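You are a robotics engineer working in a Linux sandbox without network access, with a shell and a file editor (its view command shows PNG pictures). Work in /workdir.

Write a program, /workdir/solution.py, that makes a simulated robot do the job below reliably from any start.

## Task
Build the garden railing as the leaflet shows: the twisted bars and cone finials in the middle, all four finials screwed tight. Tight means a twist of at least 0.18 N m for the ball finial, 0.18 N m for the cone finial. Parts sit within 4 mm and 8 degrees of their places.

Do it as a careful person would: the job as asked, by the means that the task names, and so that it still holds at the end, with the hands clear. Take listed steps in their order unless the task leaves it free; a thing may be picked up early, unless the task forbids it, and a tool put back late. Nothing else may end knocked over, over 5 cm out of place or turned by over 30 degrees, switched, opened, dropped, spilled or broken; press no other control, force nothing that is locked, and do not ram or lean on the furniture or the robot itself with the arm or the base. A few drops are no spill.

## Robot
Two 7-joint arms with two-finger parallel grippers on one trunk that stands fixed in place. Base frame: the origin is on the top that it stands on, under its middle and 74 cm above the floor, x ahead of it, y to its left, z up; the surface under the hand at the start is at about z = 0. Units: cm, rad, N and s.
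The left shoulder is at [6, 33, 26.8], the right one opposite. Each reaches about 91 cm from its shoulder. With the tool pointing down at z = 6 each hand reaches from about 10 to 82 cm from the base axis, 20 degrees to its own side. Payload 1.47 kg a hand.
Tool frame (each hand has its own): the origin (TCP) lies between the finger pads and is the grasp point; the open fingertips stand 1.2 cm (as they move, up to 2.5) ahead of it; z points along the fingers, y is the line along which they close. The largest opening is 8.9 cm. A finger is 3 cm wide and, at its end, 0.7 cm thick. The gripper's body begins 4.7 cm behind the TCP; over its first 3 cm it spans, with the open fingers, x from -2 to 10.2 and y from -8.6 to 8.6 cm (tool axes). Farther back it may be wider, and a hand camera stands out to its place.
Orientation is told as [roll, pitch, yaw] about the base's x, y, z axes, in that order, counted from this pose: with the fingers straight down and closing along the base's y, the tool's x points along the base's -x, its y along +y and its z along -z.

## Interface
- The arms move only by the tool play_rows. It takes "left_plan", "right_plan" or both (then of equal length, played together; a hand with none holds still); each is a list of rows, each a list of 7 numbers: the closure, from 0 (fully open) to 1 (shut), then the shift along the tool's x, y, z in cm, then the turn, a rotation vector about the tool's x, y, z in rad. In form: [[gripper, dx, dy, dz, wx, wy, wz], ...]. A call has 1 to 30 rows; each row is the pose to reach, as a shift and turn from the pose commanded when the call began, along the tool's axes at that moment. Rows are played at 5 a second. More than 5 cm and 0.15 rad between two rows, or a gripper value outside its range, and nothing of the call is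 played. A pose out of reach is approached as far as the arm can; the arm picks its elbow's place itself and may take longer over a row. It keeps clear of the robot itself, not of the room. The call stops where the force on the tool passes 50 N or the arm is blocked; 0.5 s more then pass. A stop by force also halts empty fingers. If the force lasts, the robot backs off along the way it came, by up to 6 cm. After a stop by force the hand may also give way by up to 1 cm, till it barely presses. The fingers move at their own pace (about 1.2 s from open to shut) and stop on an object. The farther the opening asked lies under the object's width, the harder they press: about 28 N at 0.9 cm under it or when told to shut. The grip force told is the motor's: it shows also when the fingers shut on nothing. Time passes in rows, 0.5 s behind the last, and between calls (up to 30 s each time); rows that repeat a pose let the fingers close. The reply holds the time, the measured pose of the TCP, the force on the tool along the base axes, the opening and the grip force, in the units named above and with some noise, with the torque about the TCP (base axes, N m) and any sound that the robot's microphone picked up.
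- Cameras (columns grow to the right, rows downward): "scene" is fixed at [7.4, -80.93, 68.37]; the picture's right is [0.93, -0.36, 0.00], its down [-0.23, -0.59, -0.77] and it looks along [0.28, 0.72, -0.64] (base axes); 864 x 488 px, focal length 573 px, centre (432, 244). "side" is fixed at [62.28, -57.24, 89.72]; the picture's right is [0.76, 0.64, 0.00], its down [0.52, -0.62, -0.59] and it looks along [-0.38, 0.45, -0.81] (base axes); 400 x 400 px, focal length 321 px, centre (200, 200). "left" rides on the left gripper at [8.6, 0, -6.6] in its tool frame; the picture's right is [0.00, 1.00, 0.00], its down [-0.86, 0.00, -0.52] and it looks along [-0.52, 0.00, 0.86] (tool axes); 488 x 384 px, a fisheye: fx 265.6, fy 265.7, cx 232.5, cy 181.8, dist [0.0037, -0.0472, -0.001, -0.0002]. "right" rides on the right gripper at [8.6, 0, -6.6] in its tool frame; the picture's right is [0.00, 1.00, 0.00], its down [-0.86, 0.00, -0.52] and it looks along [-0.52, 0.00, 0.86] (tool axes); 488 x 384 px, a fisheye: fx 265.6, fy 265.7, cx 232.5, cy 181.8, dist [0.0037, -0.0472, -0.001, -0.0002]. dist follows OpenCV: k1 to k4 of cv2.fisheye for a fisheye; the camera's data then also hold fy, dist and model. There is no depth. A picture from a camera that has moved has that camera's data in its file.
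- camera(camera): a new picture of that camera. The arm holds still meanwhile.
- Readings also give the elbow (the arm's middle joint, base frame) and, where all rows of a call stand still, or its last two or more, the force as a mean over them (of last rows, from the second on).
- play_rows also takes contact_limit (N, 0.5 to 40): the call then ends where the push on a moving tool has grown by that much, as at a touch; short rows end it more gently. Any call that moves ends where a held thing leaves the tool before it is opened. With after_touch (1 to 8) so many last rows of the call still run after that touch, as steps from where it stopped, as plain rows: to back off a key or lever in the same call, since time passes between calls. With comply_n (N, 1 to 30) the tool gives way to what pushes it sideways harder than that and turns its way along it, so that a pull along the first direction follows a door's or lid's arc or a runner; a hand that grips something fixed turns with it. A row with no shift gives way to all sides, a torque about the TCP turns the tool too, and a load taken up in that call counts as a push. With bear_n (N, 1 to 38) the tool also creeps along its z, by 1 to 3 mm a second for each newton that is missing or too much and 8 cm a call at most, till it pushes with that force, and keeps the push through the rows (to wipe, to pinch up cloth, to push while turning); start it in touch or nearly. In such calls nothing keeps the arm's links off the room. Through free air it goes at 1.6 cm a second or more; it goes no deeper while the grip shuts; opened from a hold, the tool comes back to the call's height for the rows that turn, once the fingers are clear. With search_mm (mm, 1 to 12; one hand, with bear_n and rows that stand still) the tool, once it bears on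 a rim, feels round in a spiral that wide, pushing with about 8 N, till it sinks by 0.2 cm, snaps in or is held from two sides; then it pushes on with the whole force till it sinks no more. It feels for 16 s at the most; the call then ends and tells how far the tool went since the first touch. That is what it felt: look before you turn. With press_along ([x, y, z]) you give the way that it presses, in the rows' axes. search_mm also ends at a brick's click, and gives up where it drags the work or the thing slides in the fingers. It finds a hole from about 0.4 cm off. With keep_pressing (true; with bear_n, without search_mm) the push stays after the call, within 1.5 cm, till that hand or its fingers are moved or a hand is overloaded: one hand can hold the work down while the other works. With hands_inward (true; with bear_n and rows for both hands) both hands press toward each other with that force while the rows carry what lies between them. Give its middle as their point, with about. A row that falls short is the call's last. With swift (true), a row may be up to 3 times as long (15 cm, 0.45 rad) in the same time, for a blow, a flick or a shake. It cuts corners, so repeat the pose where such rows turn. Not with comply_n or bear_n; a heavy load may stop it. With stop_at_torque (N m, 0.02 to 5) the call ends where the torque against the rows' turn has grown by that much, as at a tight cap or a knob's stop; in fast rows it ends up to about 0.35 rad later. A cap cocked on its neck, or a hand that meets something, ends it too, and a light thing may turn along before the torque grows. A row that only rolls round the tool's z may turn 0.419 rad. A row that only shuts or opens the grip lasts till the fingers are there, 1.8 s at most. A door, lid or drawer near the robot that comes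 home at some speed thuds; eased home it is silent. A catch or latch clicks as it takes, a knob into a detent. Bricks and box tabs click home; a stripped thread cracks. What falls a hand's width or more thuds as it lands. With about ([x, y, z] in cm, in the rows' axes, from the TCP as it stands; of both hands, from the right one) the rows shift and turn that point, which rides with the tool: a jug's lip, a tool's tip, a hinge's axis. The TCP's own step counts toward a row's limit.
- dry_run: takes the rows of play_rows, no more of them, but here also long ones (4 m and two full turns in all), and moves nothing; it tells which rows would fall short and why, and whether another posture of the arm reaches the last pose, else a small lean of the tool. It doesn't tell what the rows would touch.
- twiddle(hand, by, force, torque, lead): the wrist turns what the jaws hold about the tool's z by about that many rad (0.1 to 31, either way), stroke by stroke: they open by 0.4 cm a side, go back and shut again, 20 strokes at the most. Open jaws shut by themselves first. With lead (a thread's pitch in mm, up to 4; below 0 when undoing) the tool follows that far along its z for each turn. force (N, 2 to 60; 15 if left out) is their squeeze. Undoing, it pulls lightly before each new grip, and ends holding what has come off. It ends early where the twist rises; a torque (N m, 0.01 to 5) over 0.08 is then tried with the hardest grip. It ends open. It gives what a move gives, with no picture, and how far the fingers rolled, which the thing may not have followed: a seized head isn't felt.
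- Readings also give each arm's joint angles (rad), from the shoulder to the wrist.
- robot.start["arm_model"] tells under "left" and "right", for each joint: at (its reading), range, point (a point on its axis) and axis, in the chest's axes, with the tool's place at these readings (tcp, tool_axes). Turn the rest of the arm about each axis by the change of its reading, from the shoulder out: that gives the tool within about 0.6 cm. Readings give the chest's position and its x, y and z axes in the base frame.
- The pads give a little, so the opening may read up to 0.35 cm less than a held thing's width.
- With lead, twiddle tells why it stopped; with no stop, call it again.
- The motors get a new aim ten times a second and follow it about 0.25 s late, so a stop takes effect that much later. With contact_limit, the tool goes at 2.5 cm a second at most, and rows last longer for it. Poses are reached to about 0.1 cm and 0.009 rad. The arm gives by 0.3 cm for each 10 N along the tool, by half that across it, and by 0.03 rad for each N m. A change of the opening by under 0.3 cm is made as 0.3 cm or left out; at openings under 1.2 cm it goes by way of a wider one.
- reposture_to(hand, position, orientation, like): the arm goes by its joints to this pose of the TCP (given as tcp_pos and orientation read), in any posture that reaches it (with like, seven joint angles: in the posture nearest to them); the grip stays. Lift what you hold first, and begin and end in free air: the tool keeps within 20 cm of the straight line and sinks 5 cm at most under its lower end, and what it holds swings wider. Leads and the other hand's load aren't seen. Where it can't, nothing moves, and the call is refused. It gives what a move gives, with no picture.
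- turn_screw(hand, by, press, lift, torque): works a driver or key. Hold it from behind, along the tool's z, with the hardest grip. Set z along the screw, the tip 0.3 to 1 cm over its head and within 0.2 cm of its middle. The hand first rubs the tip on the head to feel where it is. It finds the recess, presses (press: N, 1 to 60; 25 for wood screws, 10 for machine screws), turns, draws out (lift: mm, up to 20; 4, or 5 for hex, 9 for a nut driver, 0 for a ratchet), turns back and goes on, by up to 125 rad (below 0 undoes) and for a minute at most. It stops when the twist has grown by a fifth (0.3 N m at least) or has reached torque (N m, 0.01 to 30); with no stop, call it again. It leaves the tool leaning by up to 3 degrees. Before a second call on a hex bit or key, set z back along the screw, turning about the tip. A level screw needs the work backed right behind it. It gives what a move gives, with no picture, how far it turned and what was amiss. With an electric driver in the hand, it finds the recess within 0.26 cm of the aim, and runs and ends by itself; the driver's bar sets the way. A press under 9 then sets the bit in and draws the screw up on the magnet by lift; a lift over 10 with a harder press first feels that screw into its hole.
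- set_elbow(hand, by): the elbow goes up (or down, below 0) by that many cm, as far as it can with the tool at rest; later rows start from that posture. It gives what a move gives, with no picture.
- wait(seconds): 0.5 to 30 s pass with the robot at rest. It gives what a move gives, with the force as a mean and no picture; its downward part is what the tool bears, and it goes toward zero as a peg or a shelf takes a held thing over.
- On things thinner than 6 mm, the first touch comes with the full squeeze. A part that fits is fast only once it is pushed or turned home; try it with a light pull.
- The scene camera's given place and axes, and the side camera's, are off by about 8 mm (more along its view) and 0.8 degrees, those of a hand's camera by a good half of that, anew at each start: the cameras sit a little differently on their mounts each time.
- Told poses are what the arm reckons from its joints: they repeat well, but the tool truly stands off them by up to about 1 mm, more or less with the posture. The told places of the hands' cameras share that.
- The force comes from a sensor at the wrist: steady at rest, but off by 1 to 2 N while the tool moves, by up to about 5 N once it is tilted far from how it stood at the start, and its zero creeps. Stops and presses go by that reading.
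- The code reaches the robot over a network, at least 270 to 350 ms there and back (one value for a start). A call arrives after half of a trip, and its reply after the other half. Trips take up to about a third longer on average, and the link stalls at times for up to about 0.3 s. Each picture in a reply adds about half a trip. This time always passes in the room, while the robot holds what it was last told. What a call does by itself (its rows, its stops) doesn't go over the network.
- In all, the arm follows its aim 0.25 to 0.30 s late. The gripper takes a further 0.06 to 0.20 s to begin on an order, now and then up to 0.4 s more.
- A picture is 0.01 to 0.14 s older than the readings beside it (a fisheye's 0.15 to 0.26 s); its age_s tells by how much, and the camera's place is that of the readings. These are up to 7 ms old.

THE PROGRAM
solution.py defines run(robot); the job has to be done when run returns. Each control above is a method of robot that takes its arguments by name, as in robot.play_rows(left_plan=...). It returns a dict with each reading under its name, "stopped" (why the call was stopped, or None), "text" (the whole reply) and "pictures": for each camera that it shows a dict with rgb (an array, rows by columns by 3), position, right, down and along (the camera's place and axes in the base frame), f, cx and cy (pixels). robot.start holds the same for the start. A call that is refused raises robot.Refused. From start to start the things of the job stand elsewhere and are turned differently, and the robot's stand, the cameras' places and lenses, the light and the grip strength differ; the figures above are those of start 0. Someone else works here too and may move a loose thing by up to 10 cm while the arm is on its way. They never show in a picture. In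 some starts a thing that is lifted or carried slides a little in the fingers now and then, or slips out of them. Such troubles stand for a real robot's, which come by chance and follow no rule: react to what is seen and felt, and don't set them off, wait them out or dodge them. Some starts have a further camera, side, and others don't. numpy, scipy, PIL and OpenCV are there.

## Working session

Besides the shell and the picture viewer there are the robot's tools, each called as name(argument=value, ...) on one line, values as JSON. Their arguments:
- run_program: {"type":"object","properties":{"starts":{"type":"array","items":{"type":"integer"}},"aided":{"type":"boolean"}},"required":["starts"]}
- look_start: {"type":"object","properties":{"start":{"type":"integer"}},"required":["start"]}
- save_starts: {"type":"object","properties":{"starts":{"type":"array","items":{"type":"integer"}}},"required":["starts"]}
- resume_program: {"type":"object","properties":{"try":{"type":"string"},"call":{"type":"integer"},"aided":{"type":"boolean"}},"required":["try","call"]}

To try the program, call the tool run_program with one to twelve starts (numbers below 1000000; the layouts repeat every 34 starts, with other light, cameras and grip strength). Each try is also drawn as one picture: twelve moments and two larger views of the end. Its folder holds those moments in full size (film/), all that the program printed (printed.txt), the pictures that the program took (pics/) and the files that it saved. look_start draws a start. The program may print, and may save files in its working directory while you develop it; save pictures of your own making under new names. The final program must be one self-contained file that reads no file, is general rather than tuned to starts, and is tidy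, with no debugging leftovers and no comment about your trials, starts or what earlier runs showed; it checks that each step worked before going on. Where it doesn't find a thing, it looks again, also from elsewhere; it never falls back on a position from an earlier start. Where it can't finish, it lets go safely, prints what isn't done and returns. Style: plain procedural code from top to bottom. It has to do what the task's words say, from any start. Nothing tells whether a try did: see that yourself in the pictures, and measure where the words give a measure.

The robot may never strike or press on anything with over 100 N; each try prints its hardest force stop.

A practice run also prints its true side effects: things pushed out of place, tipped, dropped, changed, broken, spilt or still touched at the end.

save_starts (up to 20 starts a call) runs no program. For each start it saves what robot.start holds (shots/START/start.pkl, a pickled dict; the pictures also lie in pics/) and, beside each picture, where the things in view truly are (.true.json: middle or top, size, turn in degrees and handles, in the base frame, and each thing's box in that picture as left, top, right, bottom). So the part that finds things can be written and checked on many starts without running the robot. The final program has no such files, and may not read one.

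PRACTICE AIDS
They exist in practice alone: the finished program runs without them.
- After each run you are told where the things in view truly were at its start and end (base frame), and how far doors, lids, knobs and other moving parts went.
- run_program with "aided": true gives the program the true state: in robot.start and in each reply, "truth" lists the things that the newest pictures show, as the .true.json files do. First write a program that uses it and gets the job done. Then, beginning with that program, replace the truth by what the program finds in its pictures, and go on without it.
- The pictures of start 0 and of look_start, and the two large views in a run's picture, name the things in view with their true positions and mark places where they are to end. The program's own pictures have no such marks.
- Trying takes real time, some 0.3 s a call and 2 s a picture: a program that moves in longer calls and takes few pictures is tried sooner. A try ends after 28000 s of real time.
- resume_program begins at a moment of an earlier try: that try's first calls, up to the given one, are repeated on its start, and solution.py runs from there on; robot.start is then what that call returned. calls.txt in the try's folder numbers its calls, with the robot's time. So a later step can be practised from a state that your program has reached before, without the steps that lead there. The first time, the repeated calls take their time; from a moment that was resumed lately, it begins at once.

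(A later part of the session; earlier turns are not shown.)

```bash
cd /workdir; cat dev/p2_motion.py
```

```text
# ---------------------------------------------------------------- arms: kinematics and clearance

OPEN = 8.88
SLIP = 3.3  # how far a bar may have slid down in the fingers
PARKED = np.array([0, -0.6, 0, 1.6, 0, 1.2, 0])
STANCES = [(0, 0), (0.5, 0), (-0.5, 0), (1.1, 0), (-1.1, 0), (0, 2.7), (0, -2.7), (0, 1.9), (0, -1.9)]  # see postures
LENS = pose((8.6, 0, -6.6), np.array([[0, 1, 0], [-0.8559, 0, -0.5172], [-0.5172, 0, 0.8559]]).T)


def load_arms(start):
    for hand in HANDS:
        model = start["arm_model"][hand]
        axes = np.array(model["axis"], float)
        axes /= np.linalg.norm(axes, axis=1)[:, None]
        left, _, right = np.linalg.svd(np.array(model["tool_axes"], float).T)
        S["arm"][hand] = {"axes": axes, "cross": np.array([np.cross(np.eye(3), axis) for axis in axes]),
                          "points": np.array(model["point"], float), "at": np.array(model["at"], float),
                          "range": np.array(model["range"], float), "tool": pose(model["tcp"], left @ right),
                          "chest": np.array(start["chest position"], float)}


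def shoulder(hand):
    return S["arm"][hand]["points"][0] + S["arm"][hand]["chest"]


def chain(hand, joints):
    """For each row of joint angles: a point on every joint axis, the axes, and the tool's pose."""
    arm = S["arm"][hand]
    axes, place = np.tile(np.eye(3), (len(joints), 1, 1)), np.tile(arm["chest"], (len(joints), 1))
    points, directions = [], []
    for k in range(7):
        point, cross, angle = arm["points"][k], arm["cross"][k], (joints[:, k] - arm["at"][k])[:, None, None]
        points.append(axes @ point + place)
        directions.append(axes @ arm["axes"][k])
        axes = axes @ (np.eye(3) + np.sin(angle) * cross + (1 - np.cos(angle)) * (cross @ cross))
        place = points[-1] - axes @ point
    tools = np.tile(np.eye(4), (len(joints), 1, 1))
    tools[:, :3, :3], tools[:, :3, 3] = axes, place
    return np.stack(points, 1), np.stack(directions, 1), tools @ arm["tool"]


def solve(hand, joints, goals, rounds, weights=np.ones(7)):
    """Damped least squares from the given angles; returns the angles and whether they reach the goals."""
    joints = joints.copy()
    for _ in range(rounds + 1):
        points, axes, tools = chain(hand, joints)
        miss = np.hstack([(goals[:, :3, 3] - tools[:, :3, 3]) / 30,
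                          turn_vector(goals[:, :3, :3] @ tools[:, :3, :3].transpose(0, 2, 1))])
        jacobian = np.concatenate([np.cross(axes, tools[:, None, :3, 3] - points) / 30, axes], 2)
        weighted = jacobian * weights[:, None]
        square = jacobian.transpose(0, 2, 1) @ weighted + 2e-4 * np.eye(6)
        step = (weighted @ np.linalg.solve(square, miss[:, :, None]))[:, :, 0]
        joints += step * np.minimum(1, 0.5 / np.maximum(abs(step).max(1), 1e-9))[:, None]
    return joints, np.linalg.norm(miss, axis=1) < 0.004


def slack(hand, joints):
    """How far each posture is from a joint's end or from a stretched elbow."""
    ends = S["arm"][hand]["range"]
    return np.minimum(np.minimum(joints - ends[:, 0], ends[:, 1] - joints).min(-1), joints[..., 3] - 0.42)


def postures(hand, goals, swivel, flip):
    """Elbow-up postures for the goals, with the upper arm's roll held at the swivel, or else the forearm's at the flip."""
    arm = S["arm"][hand]
    joints = np.tile([0, -0.2, swivel, 2.4 if flip else 1.9, flip, -0.8 if flip else 1.4, 0], (len(goals), 1))
    wrist, now = goals[:, :3, 3] - 20 * goals[:, :3, 2] - shoulder(hand), chain(hand, joints)[2][:, :3, 3] - shoulder(hand)
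    joints[:, 0] = wrap(np.arctan2(wrist[:, 1], wrist[:, 0]) - np.arctan2(now[:, 1], now[:, 0])) * arm["axes"][0, 2]
    _, axes, tools = chain(hand, joints)
    twist = tools[:, :3, :3].transpose(0, 2, 1) @ goals[:, :3, :3]
    joints[:, 6] = (np.arctan2(twist[:, 1, 0] - twist[:, 0, 1], twist[:, 0, 0] + twist[:, 1, 1])
                    * (axes[:, 6] * tools[:, :3, 2]).sum(1))
    joints, good = solve(hand, joints, goals, 16, np.array([1, 1, flip != 0, 1, flip == 0, 1, 1.0]))
    joints[:, ::2] = wrap(joints[:, ::2])
    return joints, good


def follow(hand, joints, starts, goals, steps):
    """The postures that the arm passes on straight tool moves, and whether it gets through."""
    passed, good = [], np.ones(len(joints), bool)
    spin = turn_vector(starts[:, :3, :3].transpose(0, 2, 1) @ goals[:, :3, :3])
    for share in np.arange(1, steps + 1) / steps:
        now = starts * (1 - share) + goals * share
        now[:, :3, :3] = starts[:, :3, :3] @ Rotation.from_rotvec(spin * share).as_matrix()
        before = joints
        joints, reached = solve(hand, joints, now, 3)
        good &= reached & (abs(joints - before).max(1) < 0.7) & (slack(hand, joints) > 0.06)
        passed.append(joints)
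    return np.stack(passed, 1), good


def hand_spheres(gap):
    """Spheres (x, y, z, radius) that cover the gripper, in the tool frame."""
    tip, inner = tip_ahead(gap), gap / 2
    spheres = [(x, side * (inner + out), tip - back, radius) for side in (1, -1)
               for out, back, radius, xs in ((0.35, 0.35, 0.36, (-1.2, -0.4, 0.4, 1.2)), (0.35, 1.1, 0.4, (-1.15, 0, 1.15)),
                                             (0.7, 2.2, 0.8, (-0.85, 0.85)), (0.7, 3.5, 0.9, (-0.8, 0.8)),
                                             (1.4, 5.0, 1.4, (-0.6, 0.6)), (2.8, 6.6, 1.9, (0,)))
               for x in xs]
    spheres += [(0, y, -6.7, 2.1) for y in (-3, -1, 1, 3)] + [(0, y, -10, 3.2) for y in (-3.2, 0, 3.2)]
    spheres += [(0, 0, z, 4.6) for z in (-13.5, -18, -22, -26)] + [(0, y, -15, 1.6) for y in (-5.2, 5.2)]
    spheres += [(-3.9, y, z, 1.7) for y in (-0.9, 0.9) for z in (-8.7, -11)]
    spheres += [(8.8, 0, -7.1, 2.3), (6.6, 0, -9.4, 1.4), (4.6, 0, -10.9, 1.4)]
    return np.array(spheres, float)


def load_spheres(kind, held):
    """Spheres that cover a part held at this pose in the tool frame."""
    if kind in PROFILES:
        own = np.array([(0, 0, z, r) for r, z in PROFILES[kind] if r - 0.3 < z < PROFILES[kind][-1][1] - r + 0.3])
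    elif kind in BARS:
        own = np.array([(0, 0, z, 0.7) for z in np.linspace(0.7 - SLIP, 18.3, 16)])
    else:
        own = [(x, y, 0.4, 0.45) for x in np.linspace(-13.4, 13.4, 21) for y in (-0.8, 0.8)]
        own = np.array(own + [(x, 0, 1.7, 1.7) for x in (-14, 14) if kind == "scrolled"])
    return np.column_stack([apply(held, own[:, :3]), own[:, 3]])


def link_spheres(points, axes):
    """Spheres along forearm and wrist (the first seven) and upper arm, for the output of chain."""
    base, elbow, wrist = points[:, 1], points[:, 3], points[:, 5]
    centres = [wrist, wrist + 5 * axes[:, 5], wrist - 5 * axes[:, 5]]
    centres += [wrist + (elbow - wrist) * share for share in (0.2, 0.4, 0.6, 0.8)]
    centres += [elbow + 4 * axes[:, 3], elbow - 4 * axes[:, 3], elbow * 0.7 + base * 0.3, elbow * 0.4 + base * 0.6]
    return np.stack(centres, 1), np.array([5.5, 5, 5, 6.5, 6.5, 7, 7.5, 7, 7, 7.5, 7.5])


def other(hand):
    return HANDS[1 - HANDS.index(hand)]


def column(hand):
    base = shoulder(hand)
    return [(pose(base * (1, 1, 0.5)), (0, 0, 12), 5.0), (pose(base * (1, 1, 0)), (0, 0, 0), 6.6), (pose(base), (0, 0, 2), 6.5),
            (pose(base * (1, 1, 0) + (-7, 0, 3.5)), (2, 1, 1), 1.5)]


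def fixtures(skip=()):
    """Rounded boxes (frame, half sizes, rounding) for the things on the table, the walls and the robot's post."""
    boxes = [(pose((0, 0, 4)), (0, 0, 4), 5.5), (pose((-3, 0, 10)), (6, 2, 0.5), 2), (pose((-6, 0, 45)), (4, 0, 35), 3)]
    for thing in S["things"]:
        if not any(thing is left_out for left_out in skip) and thing["pose"] is not None:
            boxes += [(thing["pose"] @ pose(middle, turn((sum(roll), 0, 0))), half, rounding)
                      for middle, half, rounding, *roll in BOXES[thing["kind"]]]
    return boxes + S["room"]


def obstacles(hand, skip=(), alone=False):
    """The fixtures and the other arm, as it stands or, for a hand that works alone, as it is parked."""
    points, axes, tools = chain(other(hand), (PARKED if alone else joints_now(other(hand)))[None])
    centres, radii = link_spheres(points, axes)
    arm = [(pose(centre), (0, 0, 0), radius) for centre, radius in zip(centres[0], radii)] + column(other(hand))
    arm = [(frame, half, rounding + (4.5 if alone or S["parked"][other(hand)] else 1)) for frame, half, rounding in arm]
    return fixtures(skip) + arm + [(tools[0] @ pose((2.5, 0, -12)), (5, 5, 12), 4.5)]


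def box_distance(boxes, centres):
    """Distance of each point from the nearest box."""
    nearest = np.full(centres.shape[:-1], np.inf, np.float32)
    centres = centres.astype(np.float32)
    for frame, half, rounding in boxes:
        out = abs((centres - np.float32(frame[:3, 3])) @ np.float32(frame[:3, :3])) - np.float32(half)
        inside = np.minimum(np.maximum(np.maximum(out[..., 0], out[..., 1]), out[..., 2]), 0)
        np.maximum(out, 0, out=out)
        np.minimum(nearest, np.sqrt(np.einsum("...k,...k", out, out)) + inside - rounding, out=nearest)
    return nearest


def clearance(hand, joints, spheres, boxes, floor=0.0):
    """For each posture, the least room of the arm with these tool spheres; floor lowers the table for the fingers."""
    points, axes, tools = chain(hand, joints)
    links, link_radii = link_spheres(points, axes)
    centres = np.concatenate([spheres[:, :3] @ tools[:, :3, :3].transpose(0, 2, 1) + tools[:, None, :3, 3], links], 1)
    radii = np.concatenate([spheres[:, 3] + np.clip(-spheres[:, 2] - 3, 0, 10) * 0.06, link_radii + 0.8])
    lowered = floor * np.concatenate([spheres[:, 2] > -2.2, np.zeros(len(link_radii))])
    room = np.minimum(box_distance(boxes, centres), centres[..., 2] + lowered) - radii
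    own = box_distance(column(hand), centres[:, :-6]) - radii[:-6] + 0.6
    upper = (np.linalg.norm(centres[:, :len(spheres) + 3, None] - links[:, None, -4:], axis=3).min(2)
             - radii[:len(spheres) + 3] - 5)
    return np.minimum(room.min(1), np.minimum(own.min(1), upper.min(1)))


def failures(hand, option):
    """How often this hand has failed at the last pose of the option."""
    gaps = [apart(tool, option["path"][-1]) for failed_hand, tool in S["failed"] if failed_hand == hand]
    return sum(distance < 2 and angle < 0.3 for distance, angle in gaps)


def blame(option):
    S["failed"].append((option["hand"], option["path"][-1]))


def choose(hand, options, gap, load=None, skip=(), alone=False, floor=1.5, stances=STANCES):
    """Ranks options {"path": tool poses, "cost": number} by whether the arm can follow them, and by their room."""
    spheres = hand_spheres(gap) if load is None else np.vstack([hand_spheres(gap), load])
    boxes, ranked = obstacles(hand, skip, alone), {}
    options = [dict(option, cost=option["cost"] + 4 * failures(hand, option)) for option in options]
    for swivel, flip in stances:
        todo = [k for k in range(len(options)) if k not in ranked or ranked[k]["room"] < 1.0]
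        if not todo:
            break
        paths = np.array([options[k]["path"] for k in todo])
        joints, good = postures(hand, paths[:, 0], swivel, flip)
        good &= slack(hand, joints) > 0.1
        todo, paths, passed = np.array(todo)[good], paths[good], joints[good][:, None]
        if not len(todo):
            continue
        good = np.ones(len(todo), bool)
        for leg in range(paths.shape[1] - 1):
            distance, angle = np.max([apart(path[leg], path[leg + 1]) for path in paths], 0)
            steps = int(np.clip(max(distance / 2.5, angle / 0.25), 1, 8))
            more, through = follow(hand, passed[:, -1], paths[:, leg], paths[:, leg + 1], steps)
            passed, good = np.concatenate([passed, more], 1), good & through
        for k, row in zip(todo[good], passed[good]):
            room, ease = clearance(hand, row, spheres, boxes, floor).min(), slack(hand, row).min()
            score = 2 * min(room, 1.0) + 0.3 * min(room, 3.0) + 2 * min(ease, 0.4) - 0.3 * abs(swivel) - 0.2 * abs(flip) - options[k]["cost"]
            if k not in ranked or score > ranked[k]["score"]:
                ranked[k] = dict(options[k], hand=hand, joints=row[0], room=room, score=score)
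    return sorted(ranked.values(), key=lambda option: -option["score"])


# ---------------------------------------------------------------- arms: moves

def keep(reply):
    S["reply"] = reply
    return reply


def reading(hand, name):
    return np.array(S["reply"][f"{hand}_{name}"], float)


def joints_now(hand):
    return reading(hand, "joint angles")


def gap_now(hand):
    return float(reading(hand, "finger_gap"))


def tool_now(hand):
    roll, pitch, yaw = reading(hand, "orientation")
    return tool_pose(reading(hand, "tcp_pos"), yaw, pitch, roll)


def pause(seconds=0.5):
    return keep(S["robot"].wait(seconds=seconds))


def play(hand, poses, gap=None, **how):
    """Plays one row per pose. Returns why the call was stopped, or None."""
    if gap is not None:
        S["closure"][hand] = float(np.clip(1 - gap / OPEN, 0, 1))
    reply = keep(S["robot"].play_rows(**{f"{hand}_plan": rows_for(hand, poses)}, **how))
    distance, angle = apart(tool_now(hand), poses[-1])
    short = "bear_n" not in how and (distance > 0.6 or angle > 0.05)
    S["aim"][hand] = tool_now(hand) if reply["stopped"] or short or "bear_n" in how else poses[-1]
    debug_move(hand, reply, short)
    return reply["stopped"] or ("fell short" if short else None)


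def slide(hand, goal, gap=None, step=2.5, **how):
    """A straight tool move. Returns why it was stopped, or None."""
    start = S["aim"][hand]
    distance, angle = apart(start, goal)
    count = int(np.ceil(max(distance / step, angle / 0.12, 1e-6)))
    poses = [between(start, goal, (k + 1) / count) for k in range(count)]
    for first in range(0, count, 24):
        stopped = play(hand, poses[first:first + 24], gap, **how)
        if stopped:
            return stopped
    return None


def set_gap(hand, gap):
    play(hand, [S["aim"][hand]], gap)
    return gap_now(hand)


def hoists(hand, joints, tool, heights):
    """Straight ways from a pose up to the given heights, upright or drawn in toward the shoulder."""
    inward = (shoulder(hand) - tool[:3, 3]) * (1, 1, 0)
    far = norm(inward)
    ways = []
    for height in heights:
        rise = max(height - tool[2, 3], 0)
        pull = np.clip(far - np.sqrt(max(60 ** 2 - max(height - 2, 0) ** 2, 400)) - 6, 0, rise) if far > 30 else -min(30 - far, rise / 2)
        ways += [raised(tool, rise), shifted(raised(tool, rise), inward / far * pull)]
    ways = np.array(ways)
    passed, good = follow(hand, np.tile(joints, (len(ways), 1)), np.tile(tool, (len(ways), 1, 1)), ways, 8)
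    good |= np.linalg.norm(ways[:, :3, 3] - tool[:3, 3], axis=1) < 0.01
    return ways, passed, good


def route(hand, joints, goal, load=None, skip=()):
    """The lowest clear way to a posture: up, across by the joints, down. Returns (room, top, top posture, top)."""
    gap = max(gap_now(hand), OPEN * (1 - S["closure"][hand]))
    spheres = hand_spheres(gap) if load is None else np.vstack([hand_spheres(gap), load])
    boxes, start = obstacles(hand, skip), S["aim"][hand]
    heights = [h for h in range(8, 60, 4) if h > min(start[2, 3], goal[2, 3]) - 4]
    ends = []
    for posture, tool in ((joints_now(hand), start), (joints, goal)):
        ways, passed, good = hoists(hand, posture, tool, heights)
        least = min(clearance(hand, posture[None], spheres, boxes)[0] - 0.2, 1.0)
        ends.append((ways, passed, good, least))
    best = None
    for k in range(len(heights)):
        tops = []
        for ways, passed, good, least in ends:
            tops += [(ways[n], passed[n, -1]) for n in (2 * k, 2 * k + 1)
                     if good[n] and clearance(hand, passed[n], spheres, boxes).min() >= least][:1]
        if len(tops) < 2:
            continue
        (first, from_joints), (second, to_joints) = tops
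        shares = np.linspace(0, 1, int(6 + 9 * abs(to_joints - from_joints).max()))[:, None]
        room = clearance(hand, from_joints + (to_joints - from_joints) * shares, spheres, boxes).min()
        if best is None or room > best[0] + 0.3:
            best = (room, first, to_joints, second)
        if room > 2.5:
            break
    return best


def travel(hand, option, load=None, skip=()):
    """Takes the hand to the first pose of a ranked option. Returns whether it got there."""
    goal = option["path"][0]
    way = route(hand, option["joints"], goal, load, skip)
    if way is None or way[0] < 0.6:
        return False
    _, first, joints, second = way
    S["parked"][hand] = False
    if apart(first, S["aim"][hand])[0] > 0.3 and slide(hand, first, step=4):
        return False
    roll, pitch, yaw = Rotation.from_matrix(second[:3, :3] @ DOWNWARD).as_euler("xyz")
    try:
        reply = keep(S["robot"].reposture_to(hand=hand, position=[float(v) for v in second[:3, 3]],
                                             orientation=[float(roll), float(pitch), float(yaw)],
                                             like=[float(v) for v in joints]))
    except S["robot"].Refused as refusal:
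        debug("refused", refusal)
        return False
    S["aim"][hand] = tool_now(hand) if reply["stopped"] else second
    if reply["stopped"] or (apart(second, goal)[0] > 0.01 and slide(hand, goal, step=4)):
        return False
    return apart(tool_now(hand), goal)[0] < 0.5


def rows_for(hand, poses):
    steps = [inverse(S["aim"][hand]) @ goal for goal in poses]
    return [[S["closure"][hand], *map(float, step[:3, 3]), *map(float, turn_vector(step[:3, :3]))] for step in steps]


def in_reach(hand, poses):
    return not len(poses) or "every row is in reach" in S["robot"].dry_run(**{f"{hand}_plan": rows_for(hand, poses)})["text"]


def go(ranked, load=None, skip=(), least=0.0, tries=6):
    """Travels to the best option that has room and a clear way, and returns it; None if there is none."""
    for option in [option for option in ranked if option["room"] > least][:tries]:
        arrived = travel(option["hand"], option, load, skip)
        if load is not None and gap_now(option["hand"]) < 0.4:
            raise Astray("the part has left the fingers")
        if arrived and in_reach(option["hand"], option["path"][1:]):
            return option
        blame(option)
        debug("option failed", option["path"][0][:3, 3], option["room"])
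    return None


def park(hand):
    """Folds the arm high over its own base."""
    joints = np.r_[PARKED[:6], np.clip(joints_now(hand)[6], -2.6, 2.6)]
    if not S["parked"][hand]:
        S["parked"][hand] = travel(hand, {"path": chain(hand, joints[None])[2], "joints": joints})
        debug("parked", hand, S["parked"][hand])


def employ(hand):
    park(other(hand))
    S["busy"] = hand
```

```bash
cd /workdir; sed -n 1,420p dev/p5_steps.py
```

```text
# ---------------------------------------------------------------- planning a carry

STEPS = [("twisted", -4.0), ("twisted", 4.0), ("plain", -12.0), ("plain", 12.0), ("straight", 0.0),
         *[("knuckle", x) for x in SOCKET_X], ("scrolled", 0.0),
         ("cone", -4.0), ("cone", 4.0), ("ball", -12.0), ("ball", 12.0)]
NAMES = {"twisted": "twisted bar", "plain": "plain bar", "straight": "straight rail", "scrolled": "scrolled rail",
         "knuckle": "knuckle", "cone": "cone finial", "ball": "ball finial"}
PIN_TOP, THREAD_START = SOCKET_FLOOR + BAR_LENGTH, 20.0
SEAT_Z = {"twisted": 1.2, "plain": 1.2, "straight": 14.7, "knuckle": 15.5, "scrolled": 18.5, "cone": 19.3, "ball": 19.3}
GRIPS = {  # height of the gripped point on the upright part, its width there, and how far the fingertips go past it
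    "twisted": (16.1, 0.8, 2.4), "plain": (16.1, 0.8, 2.4), "straight": (0.4, 2.4, 1.0), "scrolled": (0.4, 2.4, 1.0),
    "knuckle": (1.5, 2.7, 1.2), "ball": (2.55, 2.7, 0.75), "cone": (2.2, 2.58, 1.2)}
SYMMETRY = {"twisted": 4, "plain": 4, "straight": 2, "scrolled": 2, "knuckle": 12, "ball": 12, "cone": 12}
TWIST = 0.26  # N m to which the finials are screwed


def entry_z(kind):
    return SOCKET_TOP if kind in BARS else PIN_TOP


def hover_z(kind):
    return entry_z(kind) + 1.3 + SLIP * (kind in BARS)


def spins(count):
    return np.arange(count) * 2 * np.pi / count


def grip_on(point, axes, width, bite):
    """The tool pose that has the point between the pads, with the fingertips clear of the table."""
    tool = pose(point, axes) @ pose((0.6 * axes[2, 0], 0, bite - tip_ahead(width)))
    tips = apply(tool, level(rectangle(1.5, width / 2 + 0.7), tip_ahead(width)))
    return raised(tool, max(0.13 - tips[:, 2].min(), 0))


def holds(kind, frame):
    """Ways to hold a part. Each has the tool poses that take it so, and for each the part's pose in the tool frame."""
    height, width, bite = GRIPS[kind]
    ways = []
    if kind in RAILS and lean(frame) > 0.2:
        tools = [grip_on(middle_of(kind, frame), tool_pose((0, 0, 0), heading(frame[:3, 0]) + spin)[:3, :3], width, 1.5) for spin in spins(2)]
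        ways = [{"helds": [inverse(tool) @ frame], "tools": [tool], "cost": 0.0} for tool in tools]
        width = 2.4 * abs(frame[2, 2]) + RAIL_THICK * abs(frame[2, 1])
    elif not lying(frame):
        for tilt in (0, 0.2, -0.2) if kind in RAILS else (0, 0.3, -0.3, 0.6, -0.6):
            deep = bite - 1.2 * abs(tilt) * (kind in BARS)
            turned = [frame @ flat_pose(0, 0, 0, spin) for spin in spins(SYMMETRY[kind])]
            tools = [grip_on(apply(own, (0, 0, height)), own[:3, :3] @ turn((0, tilt, 0)) @ DOWNWARD, width, deep) for own in turned]
            ways.append({"helds": [inverse(tool) @ own for tool, own in zip(tools, turned)], "tools": tools, "cost": 4 * abs(tilt)})
    else:
        slants = [(tilt, side, 0) for tilt, side in ((0, 1), (0, -1), (0.4, -1), (0.56, -1), (0.5, 1), (0.95, 1), (1.05, 1), (1.15, 1))]
        slants += [(tilt, side, roll) for tilt in (0, -0.4, 0.4) for side in (1, -1) for roll in (0.4, -0.4)] + [(-0.5, 1, 0), (-0.5, -1, 0)]
        if kind in BARS:
            height, width, slants = 9.5, 1.35, [(0.55, 1, 0), (0.8, 1, 0), (1.0, 1, 0)]
        ends = [frame] + [frame @ pose((0, 0, KNUCKLE_HIGH), DOWNWARD)] * (kind == "knuckle")
        for (tilt, camera_side, roll), end in [(slant, end) for slant in slants for end in ends]:
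            level_axes = tool_pose((0, 0, 0), heading(end[:3, 2]), tilt)[:3, :3] * (camera_side, camera_side, 1)
            tool = grip_on(apply(end, (0, 0, height)), turn(roll * end[:3, 2]) @ level_axes, width, 1.1)
            own = inverse(tool) @ end
            spin = heading(own[1, :2]) - np.pi / 2
            ways.append({"helds": [own @ flat_pose(0, 0, 0, spin - wrap(spin, np.pi / 2) * (kind in BARS))], "tools": [tool],
                         "cost": 2.0 * (roll != 0 or tilt < 0)})
    return [dict(way, kind=kind, height=height, width=width, open=width + play_room, cost=way["cost"] + extra)
            for play_room, extra in ((2.6, 0), (1.3, 3)) for way in ways]


def approach(tool):
    """Tool poses from which a thing is looked at and then taken."""
    return [raised(tool @ pose((0, 0, -5)), 3), tool @ pose((0, 0, -3)), tool]


def sightings(tool):
    """Tool poses from which the seat shows on either side of the held part."""
    across = tool[:3, 1]
    back = np.cross(across, UP) * np.sign(np.cross(across, UP) @ (tool[:3, 0] + 0.5 * tool[:3, 2]))
    return [shifted(tool, -2.5 * back + side * 3.0 * across) for side in (1, -1)]


def seatings(kind, held, x):
    """Tool paths that show the seat from both sides, and then bring the held part into it."""
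    if kind in FINIALS and held[2, 2] > -0.99 or kind in RAILS and abs(held[1, 2]) > 0.2:
        return []
    options = []
    for spin in spins(SYMMETRY[kind]):
        seat = foot() @ flat_pose(x, 0, THREAD_START if kind in FINIALS else SEAT_Z[kind], spin)
        seated = seat @ inverse(held)
        above = raised(seated, hover_z(kind) - seat[2, 3])
        strokes = [seated @ flat_pose(0, 0, 0, angle) for angle in (0.9, -0.9) if kind in FINIALS]
        options.append({"path": [*sightings(above), above, *strokes, seated], "spin": spin,
                        "cost": 0.5 * abs(np.cos(spin)) * (kind not in RAILS)})
    return options


def settings(held, places):
    """Tool paths that set a held part down at one of the (pose, cost) places; a steep tool leaves it leaning a little."""
    options = []
    for frame, cost in places:
        tool = frame @ inverse(held)
        extra = max(lean(tool @ pose(axes=DOWNWARD)) - (1.12 if tool[2, 0] > 0 else 0.56), 0)
        if extra < 0.14:
            hinge = np.cross(tool[:3, 2], -UP)
            tip = pose(frame[:3, 3] + UP * 1.15 * np.sin(extra), turn(hinge / max(norm(hinge), 1e-9) * extra))
            tool = tip @ shifted(tool, -frame[:3, 3])
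            options.append({"path": [raised(tool, 4), tool @ pose((0, 0, -4)), tool], "cost": cost + 5 * extra, "frame": frame})
    return options


def plan_carry(thing, places, deliveries):
    """Hands and holds with which the thing can be taken at one of the (pose, cost) places, and delivered; best first."""
    plans = []
    by_hold = zip(*[holds(thing["kind"], frame) for frame, _ in places])
    for same in sorted(by_hold, key=lambda same: same[0]["cost"]):
        hold = same[0]
        if any(plan["sure"] and plan["cost"] < hold["cost"] for plan in plans):
            break
        paths = deliveries(hold["helds"][0])
        grips = [{"path": approach(tool), "held": held, "cost": cost, "frame": frame}
                 for each, (frame, cost) in zip(same, places) for tool, held in zip(each["tools"], each["helds"])]
        for hand in HANDS if paths else ():
            takes = roomy(choose(hand, grips, hold["open"], skip=[thing], alone=True))
            gives = takes and roomy(choose(hand, paths, hold["width"] + 1, skip=[thing], alone=True))
            if gives:
                sure = all(best["room"] > 0.55 and not failures(hand, best) for best in (takes[0], gives[0]))
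                plans.append(dict(hold, hand=hand, takes=takes, sure=sure,
                                  score=takes[0]["score"] + gives[0]["score"] - hold["cost"] - 0.5 * (hand != S["busy"])))
    return sorted(plans, key=lambda plan: -plan["score"])


def roomy(ranked):
    return [option for option in ranked if option["room"] > 0]


def free_places(thing, rest):
    """Places on free parts of the table, with their costs, for the thing resting in this pose."""
    far, right, left = S["edges"]
    spots = np.array([(a, b, 1.5) for a in np.arange(14, min(far, 80) - 8, 4) for b in np.arange(right + 10, left - 9, 4)])
    room = box_distance(fixtures([thing]) + column("left") + column("right"), spots)
    reach = np.min([abs(np.linalg.norm((spots - shoulder(hand))[:, :2], axis=1) - 40) for hand in HANDS], 0)
    cost = np.linalg.norm(spots - thing["pose"][:3, 3], axis=1) / 25 - np.minimum(room, 12) / 3 + reach / 20
    cost += 100 * ((room < 4.5) | (reach > 19))
    body, places = load_spheres(thing["kind"], rest), []
    while len(places) < 80 and cost.min() < 50:
        k = cost.argmin()
        frames = [flat_pose(*spots[k, :2], 0, spin) for spin in spins(12)]
        places += [(frame @ rest, cost[k]) for frame in frames
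                   if (box_distance(fixtures([thing]), apply(frame, body[:, :3])) - body[:, 3]).min() > 2.5]
        cost[np.linalg.norm(spots - spots[k], axis=1) < 9] = 100
    return [(frame, price - places[0][1]) for frame, price in places]


def good_places(thing, rest, deliveries):
    """The free places from which the thing, resting in this pose, could be taken on."""
    places = free_places(thing, rest)
    symmetric = thing["kind"] in PROFILES and not lying(rest)
    plans = plan_carry(thing, places[::12] if symmetric else places, deliveries) if places else []
    good = [take["frame"] for plan in plans for take in plan["takes"] if take["room"] > 0.6]
    return [(frame, cost) for frame, cost in places
            if any(apart(frame, each)[0] < 0.1 and (symmetric or apart(frame, each)[1] < 0.1) for each in good)]


def plan_step(kind, x):
    """Chooses a part and how to carry it: to its seat or else, to be taken better next, to a place on the table."""
    def to_seat(held):
        return seatings(kind, held, x)

    things = sorted(loose(kind), key=lambda thing: norm(thing["pose"][:3, 3] - apply(foot(), (x, 0, 0))))
    direct = [(thing, plan) for thing in things for plan in plan_carry(thing, [(thing["pose"], 0)], to_seat)[:1]]
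    if direct:
        return max(direct, key=lambda pair: pair[1]["score"])
    for thing in things if kind not in BARS else ():
        here, middle = [(thing["pose"], 0)], middle_of(kind, thing["pose"])
        as_it_is = shifted(thing["pose"], (-middle[0], -middle[1], -apply(thing["pose"], SHAPES[kind]["points"])[:, 2].min()))
        places = upright = good_places(thing, np.eye(4), to_seat)
        if kind in RAILS:
            places = [(frame @ flat_pose(0, 0, 0, -heading(as_it_is[:3, 0])) @ as_it_is, cost) for frame, cost in upright]
        plans = plan_carry(thing, here, lambda held: settings(held, places))
        if not plans and kind in PROFILES and lying(as_it_is):
            places = good_places(thing, as_it_is, lambda held: settings(held, upright))
            plans = plan_carry(thing, here, lambda held: settings(held, places) if abs(held[2, 2]) < 0.7 else [])
        if plans:
            return thing, dict(plans[0], places=places)
    raise Stuck(f"neither hand can bring a {NAMES[kind]} to its place")


# ---------------------------------------------------------------- taking a part and setting it down

def recognise(thing, view):
    """Fits the thing in a close picture. Returns whether it is there as thought, and rests as thought."""
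    kind, before = thing["kind"], thing["pose"]
    views = [without(view, drawn(besides(thing)))]
    frame, quality = refit(kind, before, views, (10, 6, 4, 3, 2, 2))
    if quality == 0:
        frame, quality = refit(kind, before, [view], (6, 4, 3, 2, 2))
    share = overlap(views, kind, frame) if kind in PROFILES else 1
    debug("refit", kind, frame[:3, 3] - before[:3, 3], round(lean(frame), 2), round(quality, 2), round(share, 2))
    if quality > 0.4 and share > 0.65:
        thing["pose"] = frame
        return True
    if kind in PROFILES:
        spots = [spot for spot in peaks(charter([unblocked(views[0])])(TINT_OF[kind], 1.3), outside([]), 4, 0.3)
                 if norm(spot - middle_of(kind, before)) < 6]
        for score, _, frame in [identify([kind], spot, views) for spot in spots[:1]]:
            if score > 0.7:
                thing["pose"] = frame
                return False
    raise Astray(f"the {NAMES[kind]} is not where it was")


def withdraw(hand, by):
    slide(hand, S["aim"][hand] @ pose((0, 0, -3)), step=1.0)
    slide(hand, raised(S["aim"][hand], by))


def take(thing, plan):
    """Grips the thing and lifts it. Returns the hold, or None if it has to be planned anew."""
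    hand, kind = plan["hand"], thing["kind"]
    employ(hand)
    set_gap(hand, plan["open"])
    option = go(plan["takes"])
    if option is None:
        return None
    label("take " + kind)
    own = inverse(thing["pose"]) @ option["path"][-1]
    for k in range(2):
        if slide(hand, approach(thing["pose"] @ own)[k], contact_limit=8):
            return None
        if not (k and kind in BARS and not lying(thing["pose"]) or recognise(thing, look(hand))):
            return None
    tr(kind, thing["pose"][:3, 3])
    grip = thing["pose"] @ own
    grip = raised(grip, max(0.13 - apply(grip, level(rectangle(1.5, plan["width"] / 2 + 0.7), tip_ahead(plan["width"])))[:, 2].min(), 0))
    blocked = slide(hand, raised(grip, 0.8), step=0.5, contact_limit=5) or slide(hand, grip, step=0.2, contact_limit=4)
    if blocked and apart(tool_now(hand), grip)[0] > 0.45 or abs(set_gap(hand, 0) - plan["width"]) > 0.45:
        say("bad grip", hand)
        blame(option)
        set_gap(hand, plan["open"])
        withdraw(hand, 3)
        return None
    say("grip", hand)
    deeper = (tool_now(hand)[2, 3] - (thing["pose"] @ own)[2, 3]) * UP
    S["hold"] = dict(plan, thing=thing, source=tool_now(hand), held=shifted(option["held"], -grip[:3, :3].T @ deeper))
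    way = thing["pose"][:3, 2] if kind in BARS and not lying(thing["pose"]) else UP
    S["hold"]["stood"], thing["pose"] = thing["pose"], None
    slide(hand, shifted(grip, way * (5.5 + SLIP * (kind in BARS))), step=1.0)
    check_hold()
    return S["hold"]


def check_hold():
    if gap_now(S["hold"]["hand"]) < 0.4:
        raise Astray(f"the {NAMES[S['hold']['kind']]} has left the fingers")


def carry(hold, options):
    """Takes the held part to the first pose of the best option, and returns that."""
    load = load_spheres(hold["kind"], hold["held"])
    option = go(choose(hold["hand"], options, hold["width"] + 1), load)
    if option is None:
        raise Astray(f"there is no way for the {NAMES[hold['kind']]}")
    return option


def release(hold, by=2.6):
    set_gap(hold["hand"], hold["width"] + by)
    S["hold"] = None


def land(hold, tool):
    """Lowers the held part onto the table or block, where it rests with the tool at this pose, and lets go."""
    hand = hold["hand"]
    if not slide(hand, raised(tool, 0.9), step=0.3, contact_limit=4):
        slide(hand, raised(tool, -0.4), step=0.08, contact_limit=2.5)
    say(f"landed {tool_now(hand)[2, 3] - tool[2, 3]:.2f}", hand)
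    check_hold()
    release(hold)
    withdraw(hand, 4)


def set_down(hold):
    label("set " + hold["kind"])
    option = carry(hold, settings(hold["held"], hold["places"]))
    land(hold, option["path"][-1])
    frame = option["frame"]
    hold["thing"]["pose"] = flat_pose(*frame[:2, 3], 0, heading(frame[:3, 0])) if hold["kind"] in RAILS else frame


def give_back():
    """Puts what is still in the fingers back where it was taken, or else down where the hand is."""
    hold = S["hold"]
    if hold is None:
        return
    hand = hold["hand"]
    try:
        check_hold()
        carry(hold, [{"path": [raised(hold["source"], 5.5 + SLIP), hold["source"]], "cost": 0}])
        if hold["kind"] in BARS and not lying(hold["stood"]):
            push_home(hold)
        else:
            land(hold, hold["source"])
    except Astray:
        if gap_now(hand) > 0.4:
            slide(hand, raised(S["aim"][hand], -held_height(hold)), step=0.3, contact_limit=4)
    if S["hold"]:
        release(hold)
        withdraw(hand, 4)


# ---------------------------------------------------------------- putting a part in its place

def held_pose(hold):
    return tool_now(hold["hand"]) @ hold["held"]


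def held_height(hold):
    return held_pose(hold)[2, 3]


def lower(hold, height, step=0.08, limit=2.5):
    """Lowers the held part till its foot is at this height. Returns whether it touched something before."""
    hand = hold["hand"]
    touched = slide(hand, raised(S["aim"][hand], height - held_height(hold)), step=step, contact_limit=limit)
    check_hold()
    return bool(touched)


def lift(hold, height):
    slide(hold["hand"], raised(S["aim"][hold["hand"]], height - held_height(hold)), step=1.0)
    check_hold()


def measure_held(hold, views):
    """Fits the part's pose in the fingers anew, leaving its height as it is."""
    kind, tool = hold["kind"], views[0]["tool"]
    views = [without(view, drawn(S["things"])) for view in views]
    about, back = hold["held"] @ pose((0, 0, hold["height"])), pose((0, 0, -hold["height"]))

    def attempt(depth, pitch):
        x, quality = fit(lambda x: [(view, view["tool"] @ nudged(about, x) @ back) for view in views], SHAPES[kind],
                         (0.3, 0.3, depth, 0.01, pitch, 0.01 if kind in RAILS else 1e-4))
        debug("held", kind, x, round(quality, 2))
        return x, quality

    x, quality = attempt(0.3 if kind in PROFILES or kind in RAILS else 1e-4, 0.05)
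    if abs(x[2]) < 0.4 or hold.get("gauged"):
        x, quality = attempt(1e-4, 0.05 if kind not in PROFILES or abs(x[4]) > 0.07 else 0.003)
    if quality > 0.25:
        hold["held"] = nudged(about, x) @ back


def measure_seat(hold, views, x):
    """Fits the railing anew, and returns the frame of the foot as it is best taken for this seat."""
    kind = hold["kind"]
    views = [without(view, [(SHAPES[kind], view["tool"] @ hold["held"])]) for view in views]
    if not find_railing(views):
        raise Astray("the railing is not where it was")
    if kind in BARS:
        return fit_pose([without(view, drawn(besides(S["foot"]))) for view in views], SHAPES["foot"], foot(),
                        (0.2, 0.2, 0, 0, 0, 0.02), (3, 2, 2))[0]
    shifts = []
    for place in (-4, 4) if kind in RAILS else (x,):
        pin = foot() @ pose((place, 0, SOCKET_FLOOR))
        found, quality = fit_pose(views, SHAPES["pin"], pin, (0.15, 0.15, 0, 0, 0, 0), (4, 3, 2, 2))
        debug("pin", (inverse(pin) @ found)[:2, 3], round(quality, 2))
        shifts += [found[:3, 3] - pin[:3, 3]] * (quality > 0.4)
    return shifted(foot(), np.mean(shifts, 0)) if shifts else foot()


def sight(hold, x, spin):
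    """Looks at the held part and its seat from two sides. Returns the seat."""
    hand, kind, views = hold["hand"], hold["kind"], []
    for spot in sightings(foot() @ flat_pose(x, 0, hover_z(kind), spin) @ inverse(hold["held"])):
        slide(hand, spot)
        pause()
        views.append(look(hand))
    check_hold()
    measure_held(hold, views)
    return measure_seat(hold, views, x) @ flat_pose(x, 0, SEAT_Z[kind], spin)


def come_over(hold, seat):
    """Brings the held part's foot down to just over the rim of a seat. Returns whether it touched something before."""
    hand, entry = hold["hand"], entry_z(hold["kind"])
    slide(hand, raised(seat, hover_z(hold["kind"]) - seat[2, 3]) @ inverse(hold["held"]))
    for height, step in ((entry + 0.9, 0.2), (entry + 0.3, 0.1)):
        miss = np.r_[seat[:2, 3], height] - held_pose(hold)[:3, 3]
        if slide(hand, shifted(S["aim"][hand], miss), step=step, contact_limit=3):
            check_hold()
            return True
    debug("over", (inverse(seat) @ held_pose(hold))[:2, 3])
    return False


def gauge(hold, seat):
    """Touches the rim of the seat with the part, a little off its middle, to learn how low the part is in the fingers."""
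    hand, entry = hold["hand"], entry_z(hold["kind"])
    aside = S["aim"][hand][:3, 1] * (0.9 if hold["kind"] in BARS else 0.6)
    if come_over(hold, shifted(seat, aside)):
        lift(hold, held_height(hold) + 0.5)
    if lower(hold, min(held_height(hold) - 1.0, entry - 0.6), 0.06, 2):
        slid = held_height(hold) - entry
        debug("gauge", round(slid, 2), reading(hand, "contact_force"))
        hold.update(held=shifted(hold["held"], -slid * tool_now(hand)[2, :3]), gauged=True)
    lift(hold, hover_z(hold["kind"]))


def press(hold, rolls=(0, 0, 0), **how):
    """Bears down on the held part while it is turned about its axis by these angles."""
    hand, part = hold["hand"], S["aim"][hold["hand"]] @ hold["held"]
    play(hand, [part @ flat_pose(0, 0, 0, roll) @ inverse(hold["held"]) for roll in rolls],
         bear_n=5, press_along=[float(v) for v in -S["aim"][hand][2, :3]], **how)
    say(f"press {held_height(hold):.2f}", hand)
    check_hold()


def enter(hold, seat):
    """Lowers the held part over the rim of its seat, feeling for the way in if need be. Returns whether it went in."""
    kind, entry = hold["kind"], entry_z(hold["kind"])
    inside = entry - (0.11 if kind in FINIALS else 0.45)
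```

```bash
cd /workdir; sed -n 420,600p dev/p5_steps.py; cat dev/hooks.py; cat tmp/lg.sh
```

```text
    inside = entry - (0.11 if kind in FINIALS else 0.45)
    early = come_over(hold, seat)
    tr(kind, seat[:3, 3])
    if not early:
        lower(hold, entry - 0.8, 0.06 if kind in FINIALS else 0.08)
    say(f"in {held_height(hold) - entry:.2f}", hold["hand"])
    if early or held_height(hold) > entry + 0.3:
        hold["gauged"] = False
        return False
    if held_height(hold) > inside:
        press(hold, search_mm=3)
    return held_height(hold) < inside


def push_home(hold):
    """Lowers a part that has entered its seat as far as it goes. Returns whether that is all the way."""
    kind = hold["kind"]
    wiggle = np.array([1, 0, -1, 0, 1, 0, -1, 0]) * (0.01 if kind in RAILS else 0.1)
    for help_it in ({"search_mm": 2}, {"rolls": wiggle}, None):
        lower(hold, SEAT_Z[kind] - 0.4, 0.2, 5)
        say(f"down {held_height(hold) - SEAT_Z[kind]:.2f}", hold["hand"])
        if held_height(hold) < SEAT_Z[kind] + 0.35:
            return True
        if help_it:
            press(hold, **help_it)
    return False


def screw(hold):
    """Turns a finial that sits on its pin until it is tight. Returns whether it got tight."""
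    hand, kind = hold["hand"], hold["kind"]
    axis, yaw = held_pose(hold)[:2, 3], heading(-tool_now(hand)[:2, 0])
    height = THREAD_START + GRIPS[kind][0] - GRIPS[kind][2] + tip_ahead(hold["width"])
    label("screw")
    for _ in range(7):
        reply = keep(S["robot"].twiddle(hand=hand, by=12.5, force=15, torque=TWIST, lead=0.1))
        S["aim"][hand], S["closure"][hand], S["hold"] = tool_now(hand), 1 - gap_now(hand) / OPEN, None
        say("twiddle", hand)
        look(hand)
        tr(kind, np.r_[axis, 21])
        if reply["stopped"]:
            return "torque asked" in reply["stopped"]
        slide(hand, tool_pose((*axis, height), yaw), step=0.2, contact_limit=6)
    return False


def inspect(kind, x):
    """Looks at a seat from the side. Returns the pose of the part that is there, or None."""
    model, best = SHAPES[kind], (None, 0.36)
    if kind in BARS:
        model = dict(model, points=np.maximum(model["points"], (-1, -1, 9)))
    label("check " + kind)
    yaws = sorted(heading(foot()[:3, 1]) + np.array([0, 0.5, -0.5, np.pi, np.pi + 0.5, np.pi - 0.5]),
                  key=lambda yaw: abs(wrap(yaw - heading(-S["aim"][S["busy"]][:2, 0]))))
    for first in (0, 3):
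        for view in view_of(apply(foot(), (x, 0, 18)), (22, 27, 33), np.roll(yaws, first), (-0.3, 0)):
            best = max([best, *seat_fits(view, kind, model, x)], key=lambda entry: entry[1])
        tr(kind, apply(foot(), (x, 0, SEAT_Z[kind])))
        if best[0] is not None:
            break
    return best[0]


def seat_fits(view, kind, model, x):
    """Poses and merits of a part that is in its seat, or stuck above it."""
    fit_railing([without(view, [(SHAPES[kind], foot() @ pose((x, 0, SEAT_Z[kind])))])], foot())
    fits = []
    for rise in (0, 0.7, 1.4, 2.1, 2.8, 3.5):
        frame, quality = fit_pose([view], model, foot() @ pose((x, 0, SEAT_Z[kind] + rise)),
                                  (0.05, 0.05, 0.3, 0, 0.02 * (kind in RAILS), 0), (4, 3, 2, 2))
        fits.append((frame, quality - 0.1 * (rise > 0)))
    debug("check", kind, [(round(frame[2, 3] - SEAT_Z[kind], 2), round(quality, 2)) for frame, quality in fits])
    return fits


def put(hold, x):
    """Carries the held part to its seat, fixes it there and lets go. Returns whether it felt right."""
    hand, kind = hold["hand"], hold["kind"]
    label("put " + kind)
    option = carry(hold, seatings(kind, hold["held"], x))
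    for attempt in range(5):
        seat = sight(hold, x, option["spin"])
        if not hold.get("gauged") and (attempt or kind in BARS + FINIALS):
            gauge(hold, seat)
            seat = sight(hold, x, option["spin"])
        if enter(hold, seat):
            break
        lift(hold, hover_z(kind))
    else:
        blame(option)
        raise Astray(f"the {NAMES[kind]} does not go in")
    fixed = screw(hold) if kind in FINIALS else push_home(hold)
    release(hold, 1.6)
    hold["thing"]["pose"] = seat
    slide(hand, raised(S["aim"][hand], PIN_TOP + 9.5 - S["aim"][hand][2, 3]))
    return fixed


def confirm(thing, x, fixed):
    """Checks a part that was put in its seat, and counts it as built if it is right. Returns whether it is."""
    kind = thing["kind"]
    found = inspect(kind, x)
    if found is None:
        print(f"The {NAMES[kind]} does not show in its seat; looking for it on the table.")
        survey(kind)
        if not missing(kind):
            return False
        if not fixed:
            raise Stuck(f"a {NAMES[kind]} is lost")
        found = foot() @ pose((x, 0, SEAT_Z[kind]))
        S["things"].append(thing)
    thing["pose"] = found
    if abs(found[2, 3] - SEAT_Z[kind]) < (0.6 if fixed else 0.3) and (fixed or kind not in FINIALS):
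        thing["seat"] = flat_pose(x, 0, SEAT_Z[kind], 0)
        move_foot(foot())
    elif kind in FINIALS:
        raise Stuck(f"the {NAMES[kind]} does not get tight")
    return "seat" in thing


# ---------------------------------------------------------------- the job

def build_in(kind, x):
    """Does one step of the leaflet, looking the table over again whenever something has gone astray."""
    stale = False
    for _ in range(12):
        try:
            if stale or not loose(kind):
                survey(kind)
                stale = False
            if not loose(kind):
                raise Stuck(f"no loose {NAMES[kind]} is found")
            thing, plan = plan_step(kind, x)
            debug("PLAN", kind, x, plan["hand"], round(plan["score"], 1), plan["cost"], "places" in plan, thing["pose"][:3, 3])
            hold = take(thing, plan)
            if hold and "places" in hold:
                set_down(hold)
            elif hold and confirm(thing, x, put(hold, x)):
                return
        except Astray as trouble:
            print(f"{trouble}; looking again")
            debug("ASTRAY", trouble)
            dev_count()
            give_back()
            stale = True
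    raise Stuck(f"the {NAMES[kind]} cannot be fitted")


def get_bearings():
    for _ in range(3):
        try:
            return first_survey()
        except Astray as trouble:
            print(f"{trouble}; looking again")
    raise Stuck("the foot rail is not found")


def run(robot):
    robot = Spy(robot)
    S.clear()
    S.update(robot=robot, reply=robot.start, arm={}, things=[], room=[], failed=[], hold=None, busy="left",
             mount={hand: np.zeros(6) for hand in HANDS}, parked=dict.fromkeys(HANDS, False), closure=dict.fromkeys(HANDS, 0.0))
    S["aim"] = {hand: tool_now(hand) for hand in HANDS}
    load_arms(robot.start)
    todo = list(STEPS)
    try:
        get_bearings()
        while todo:
            build_in(*todo[0])
            del todo[0]
        print("The railing is built and all four finials are tight.")
    except Stuck as trouble:
        give_back()
        print(f"Stopped: {trouble}. Not done: {', '.join(NAMES[kind] for kind, _ in todo)}.")
    finally:
        dev_save()
    for hand in (S["busy"], other(S["busy"])):
        park(hand)


# DEV-BEGIN
import pickle, time
DEV = {"log": [], "pics": [], "t0": time.time(), "label": ""}
np.set_printoptions(precision=3, suppress=True, linewidth=200)
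def debug(*a):
    with open("log.txt", "a") as f: print(f"[{S['reply']['clock']:.0f} p{len(DEV['pics'])}]", *a, file=f)
class Spy:
    def __init__(s, r): s.r = r; s.Refused = r.Refused; s.start = r.start
    def __getattr__(s, n):
        def f(**k):
            try: rep = getattr(s.r, n)(**k)
            except s.Refused as e:
                DEV["log"].append({"call": n, "args": k, "refused": str(e)}); raise
            DEV["log"].append({a: b for a, b in rep.items() if a != "pictures"} | {"call": n, "args": k})
            if "truth" in rep: DEV["truth"] = rep["truth"]
            return rep
        return f
_look = look
def look(hand):
    v = _look(hand)
    DEV["pics"].append({k: x for k, x in v.items() if k not in ("image", "free", "rgb", "tints")} | {"joints": {h: joints_now(h) for h in HANDS}, "mount": S["mount"][hand].copy(), "label": DEV["label"], "call": len(DEV["log"]), "truth": DEV.get("truth")})
    return v
def debug_move(hand, r, short):
    if short or (r["stopped"] and "force on the tool changed" not in r["stopped"]) or "sound" in r["text"] or "heard" in r["text"]: say("MOVE", hand)
def say(tag,h):
    r=S['reply']; debug(tag,r[h+'_tcp_pos'],r[h+'_orientation'],'F',r[h+'_contact_force'],'gap',r[h+'_finger_gap'],*[l[:150] for l in r['text'].split('\n') if not l.startswith(('clock','left_','right_','chest')) and 'force on the tool changed' not in l and 'allow a turn' not in l])
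def tr(name, near):
    T=[t for t in DEV.get('truth') or [] if name in t['name']]
    if T:
        t=min(T,key=lambda t:norm(np.array(t['centre'])-near)); debug('   TRUE',t['name'],t['centre'],t['foot_top_z'],t['yaw'],t['tilt'])
def dev_count():
    DEV["n"] = DEV.get("n", 0) + 1
    if DEV["n"] > 3: raise Stuck("dev limit")
def label(t): DEV["label"] = t
def dev_save():
    pickle.dump({"log": DEV["log"], "pics": DEV["pics"], "start": {k: v for k, v in S["robot"].start.items() if k != "pictures"}, "S": {k: v for k, v in S.items() if k not in ("robot", "views")}}, open("data.pkl", "wb"))
    print("real time", round(time.time() - DEV["t0"]), "cpu", round(time.process_time()), "MB", __import__("resource").getrusage(0).ru_maxrss // 1024)
# DEV-END
#!/bin/bash
# lg.sh run_start from to [width]
grep -v -e identify -e parked -e "] rail " -e "] block" -e "] bar " -e calibrate /workdir/runs/$1/log.txt | sed 's/np.float64//g; s/  */ /g' | awk -F'[][ ]' -v a=${2:-0} -v b=${3:-99999} '$2>=a && $2<=b' | cut -c1-${4:-170}
```

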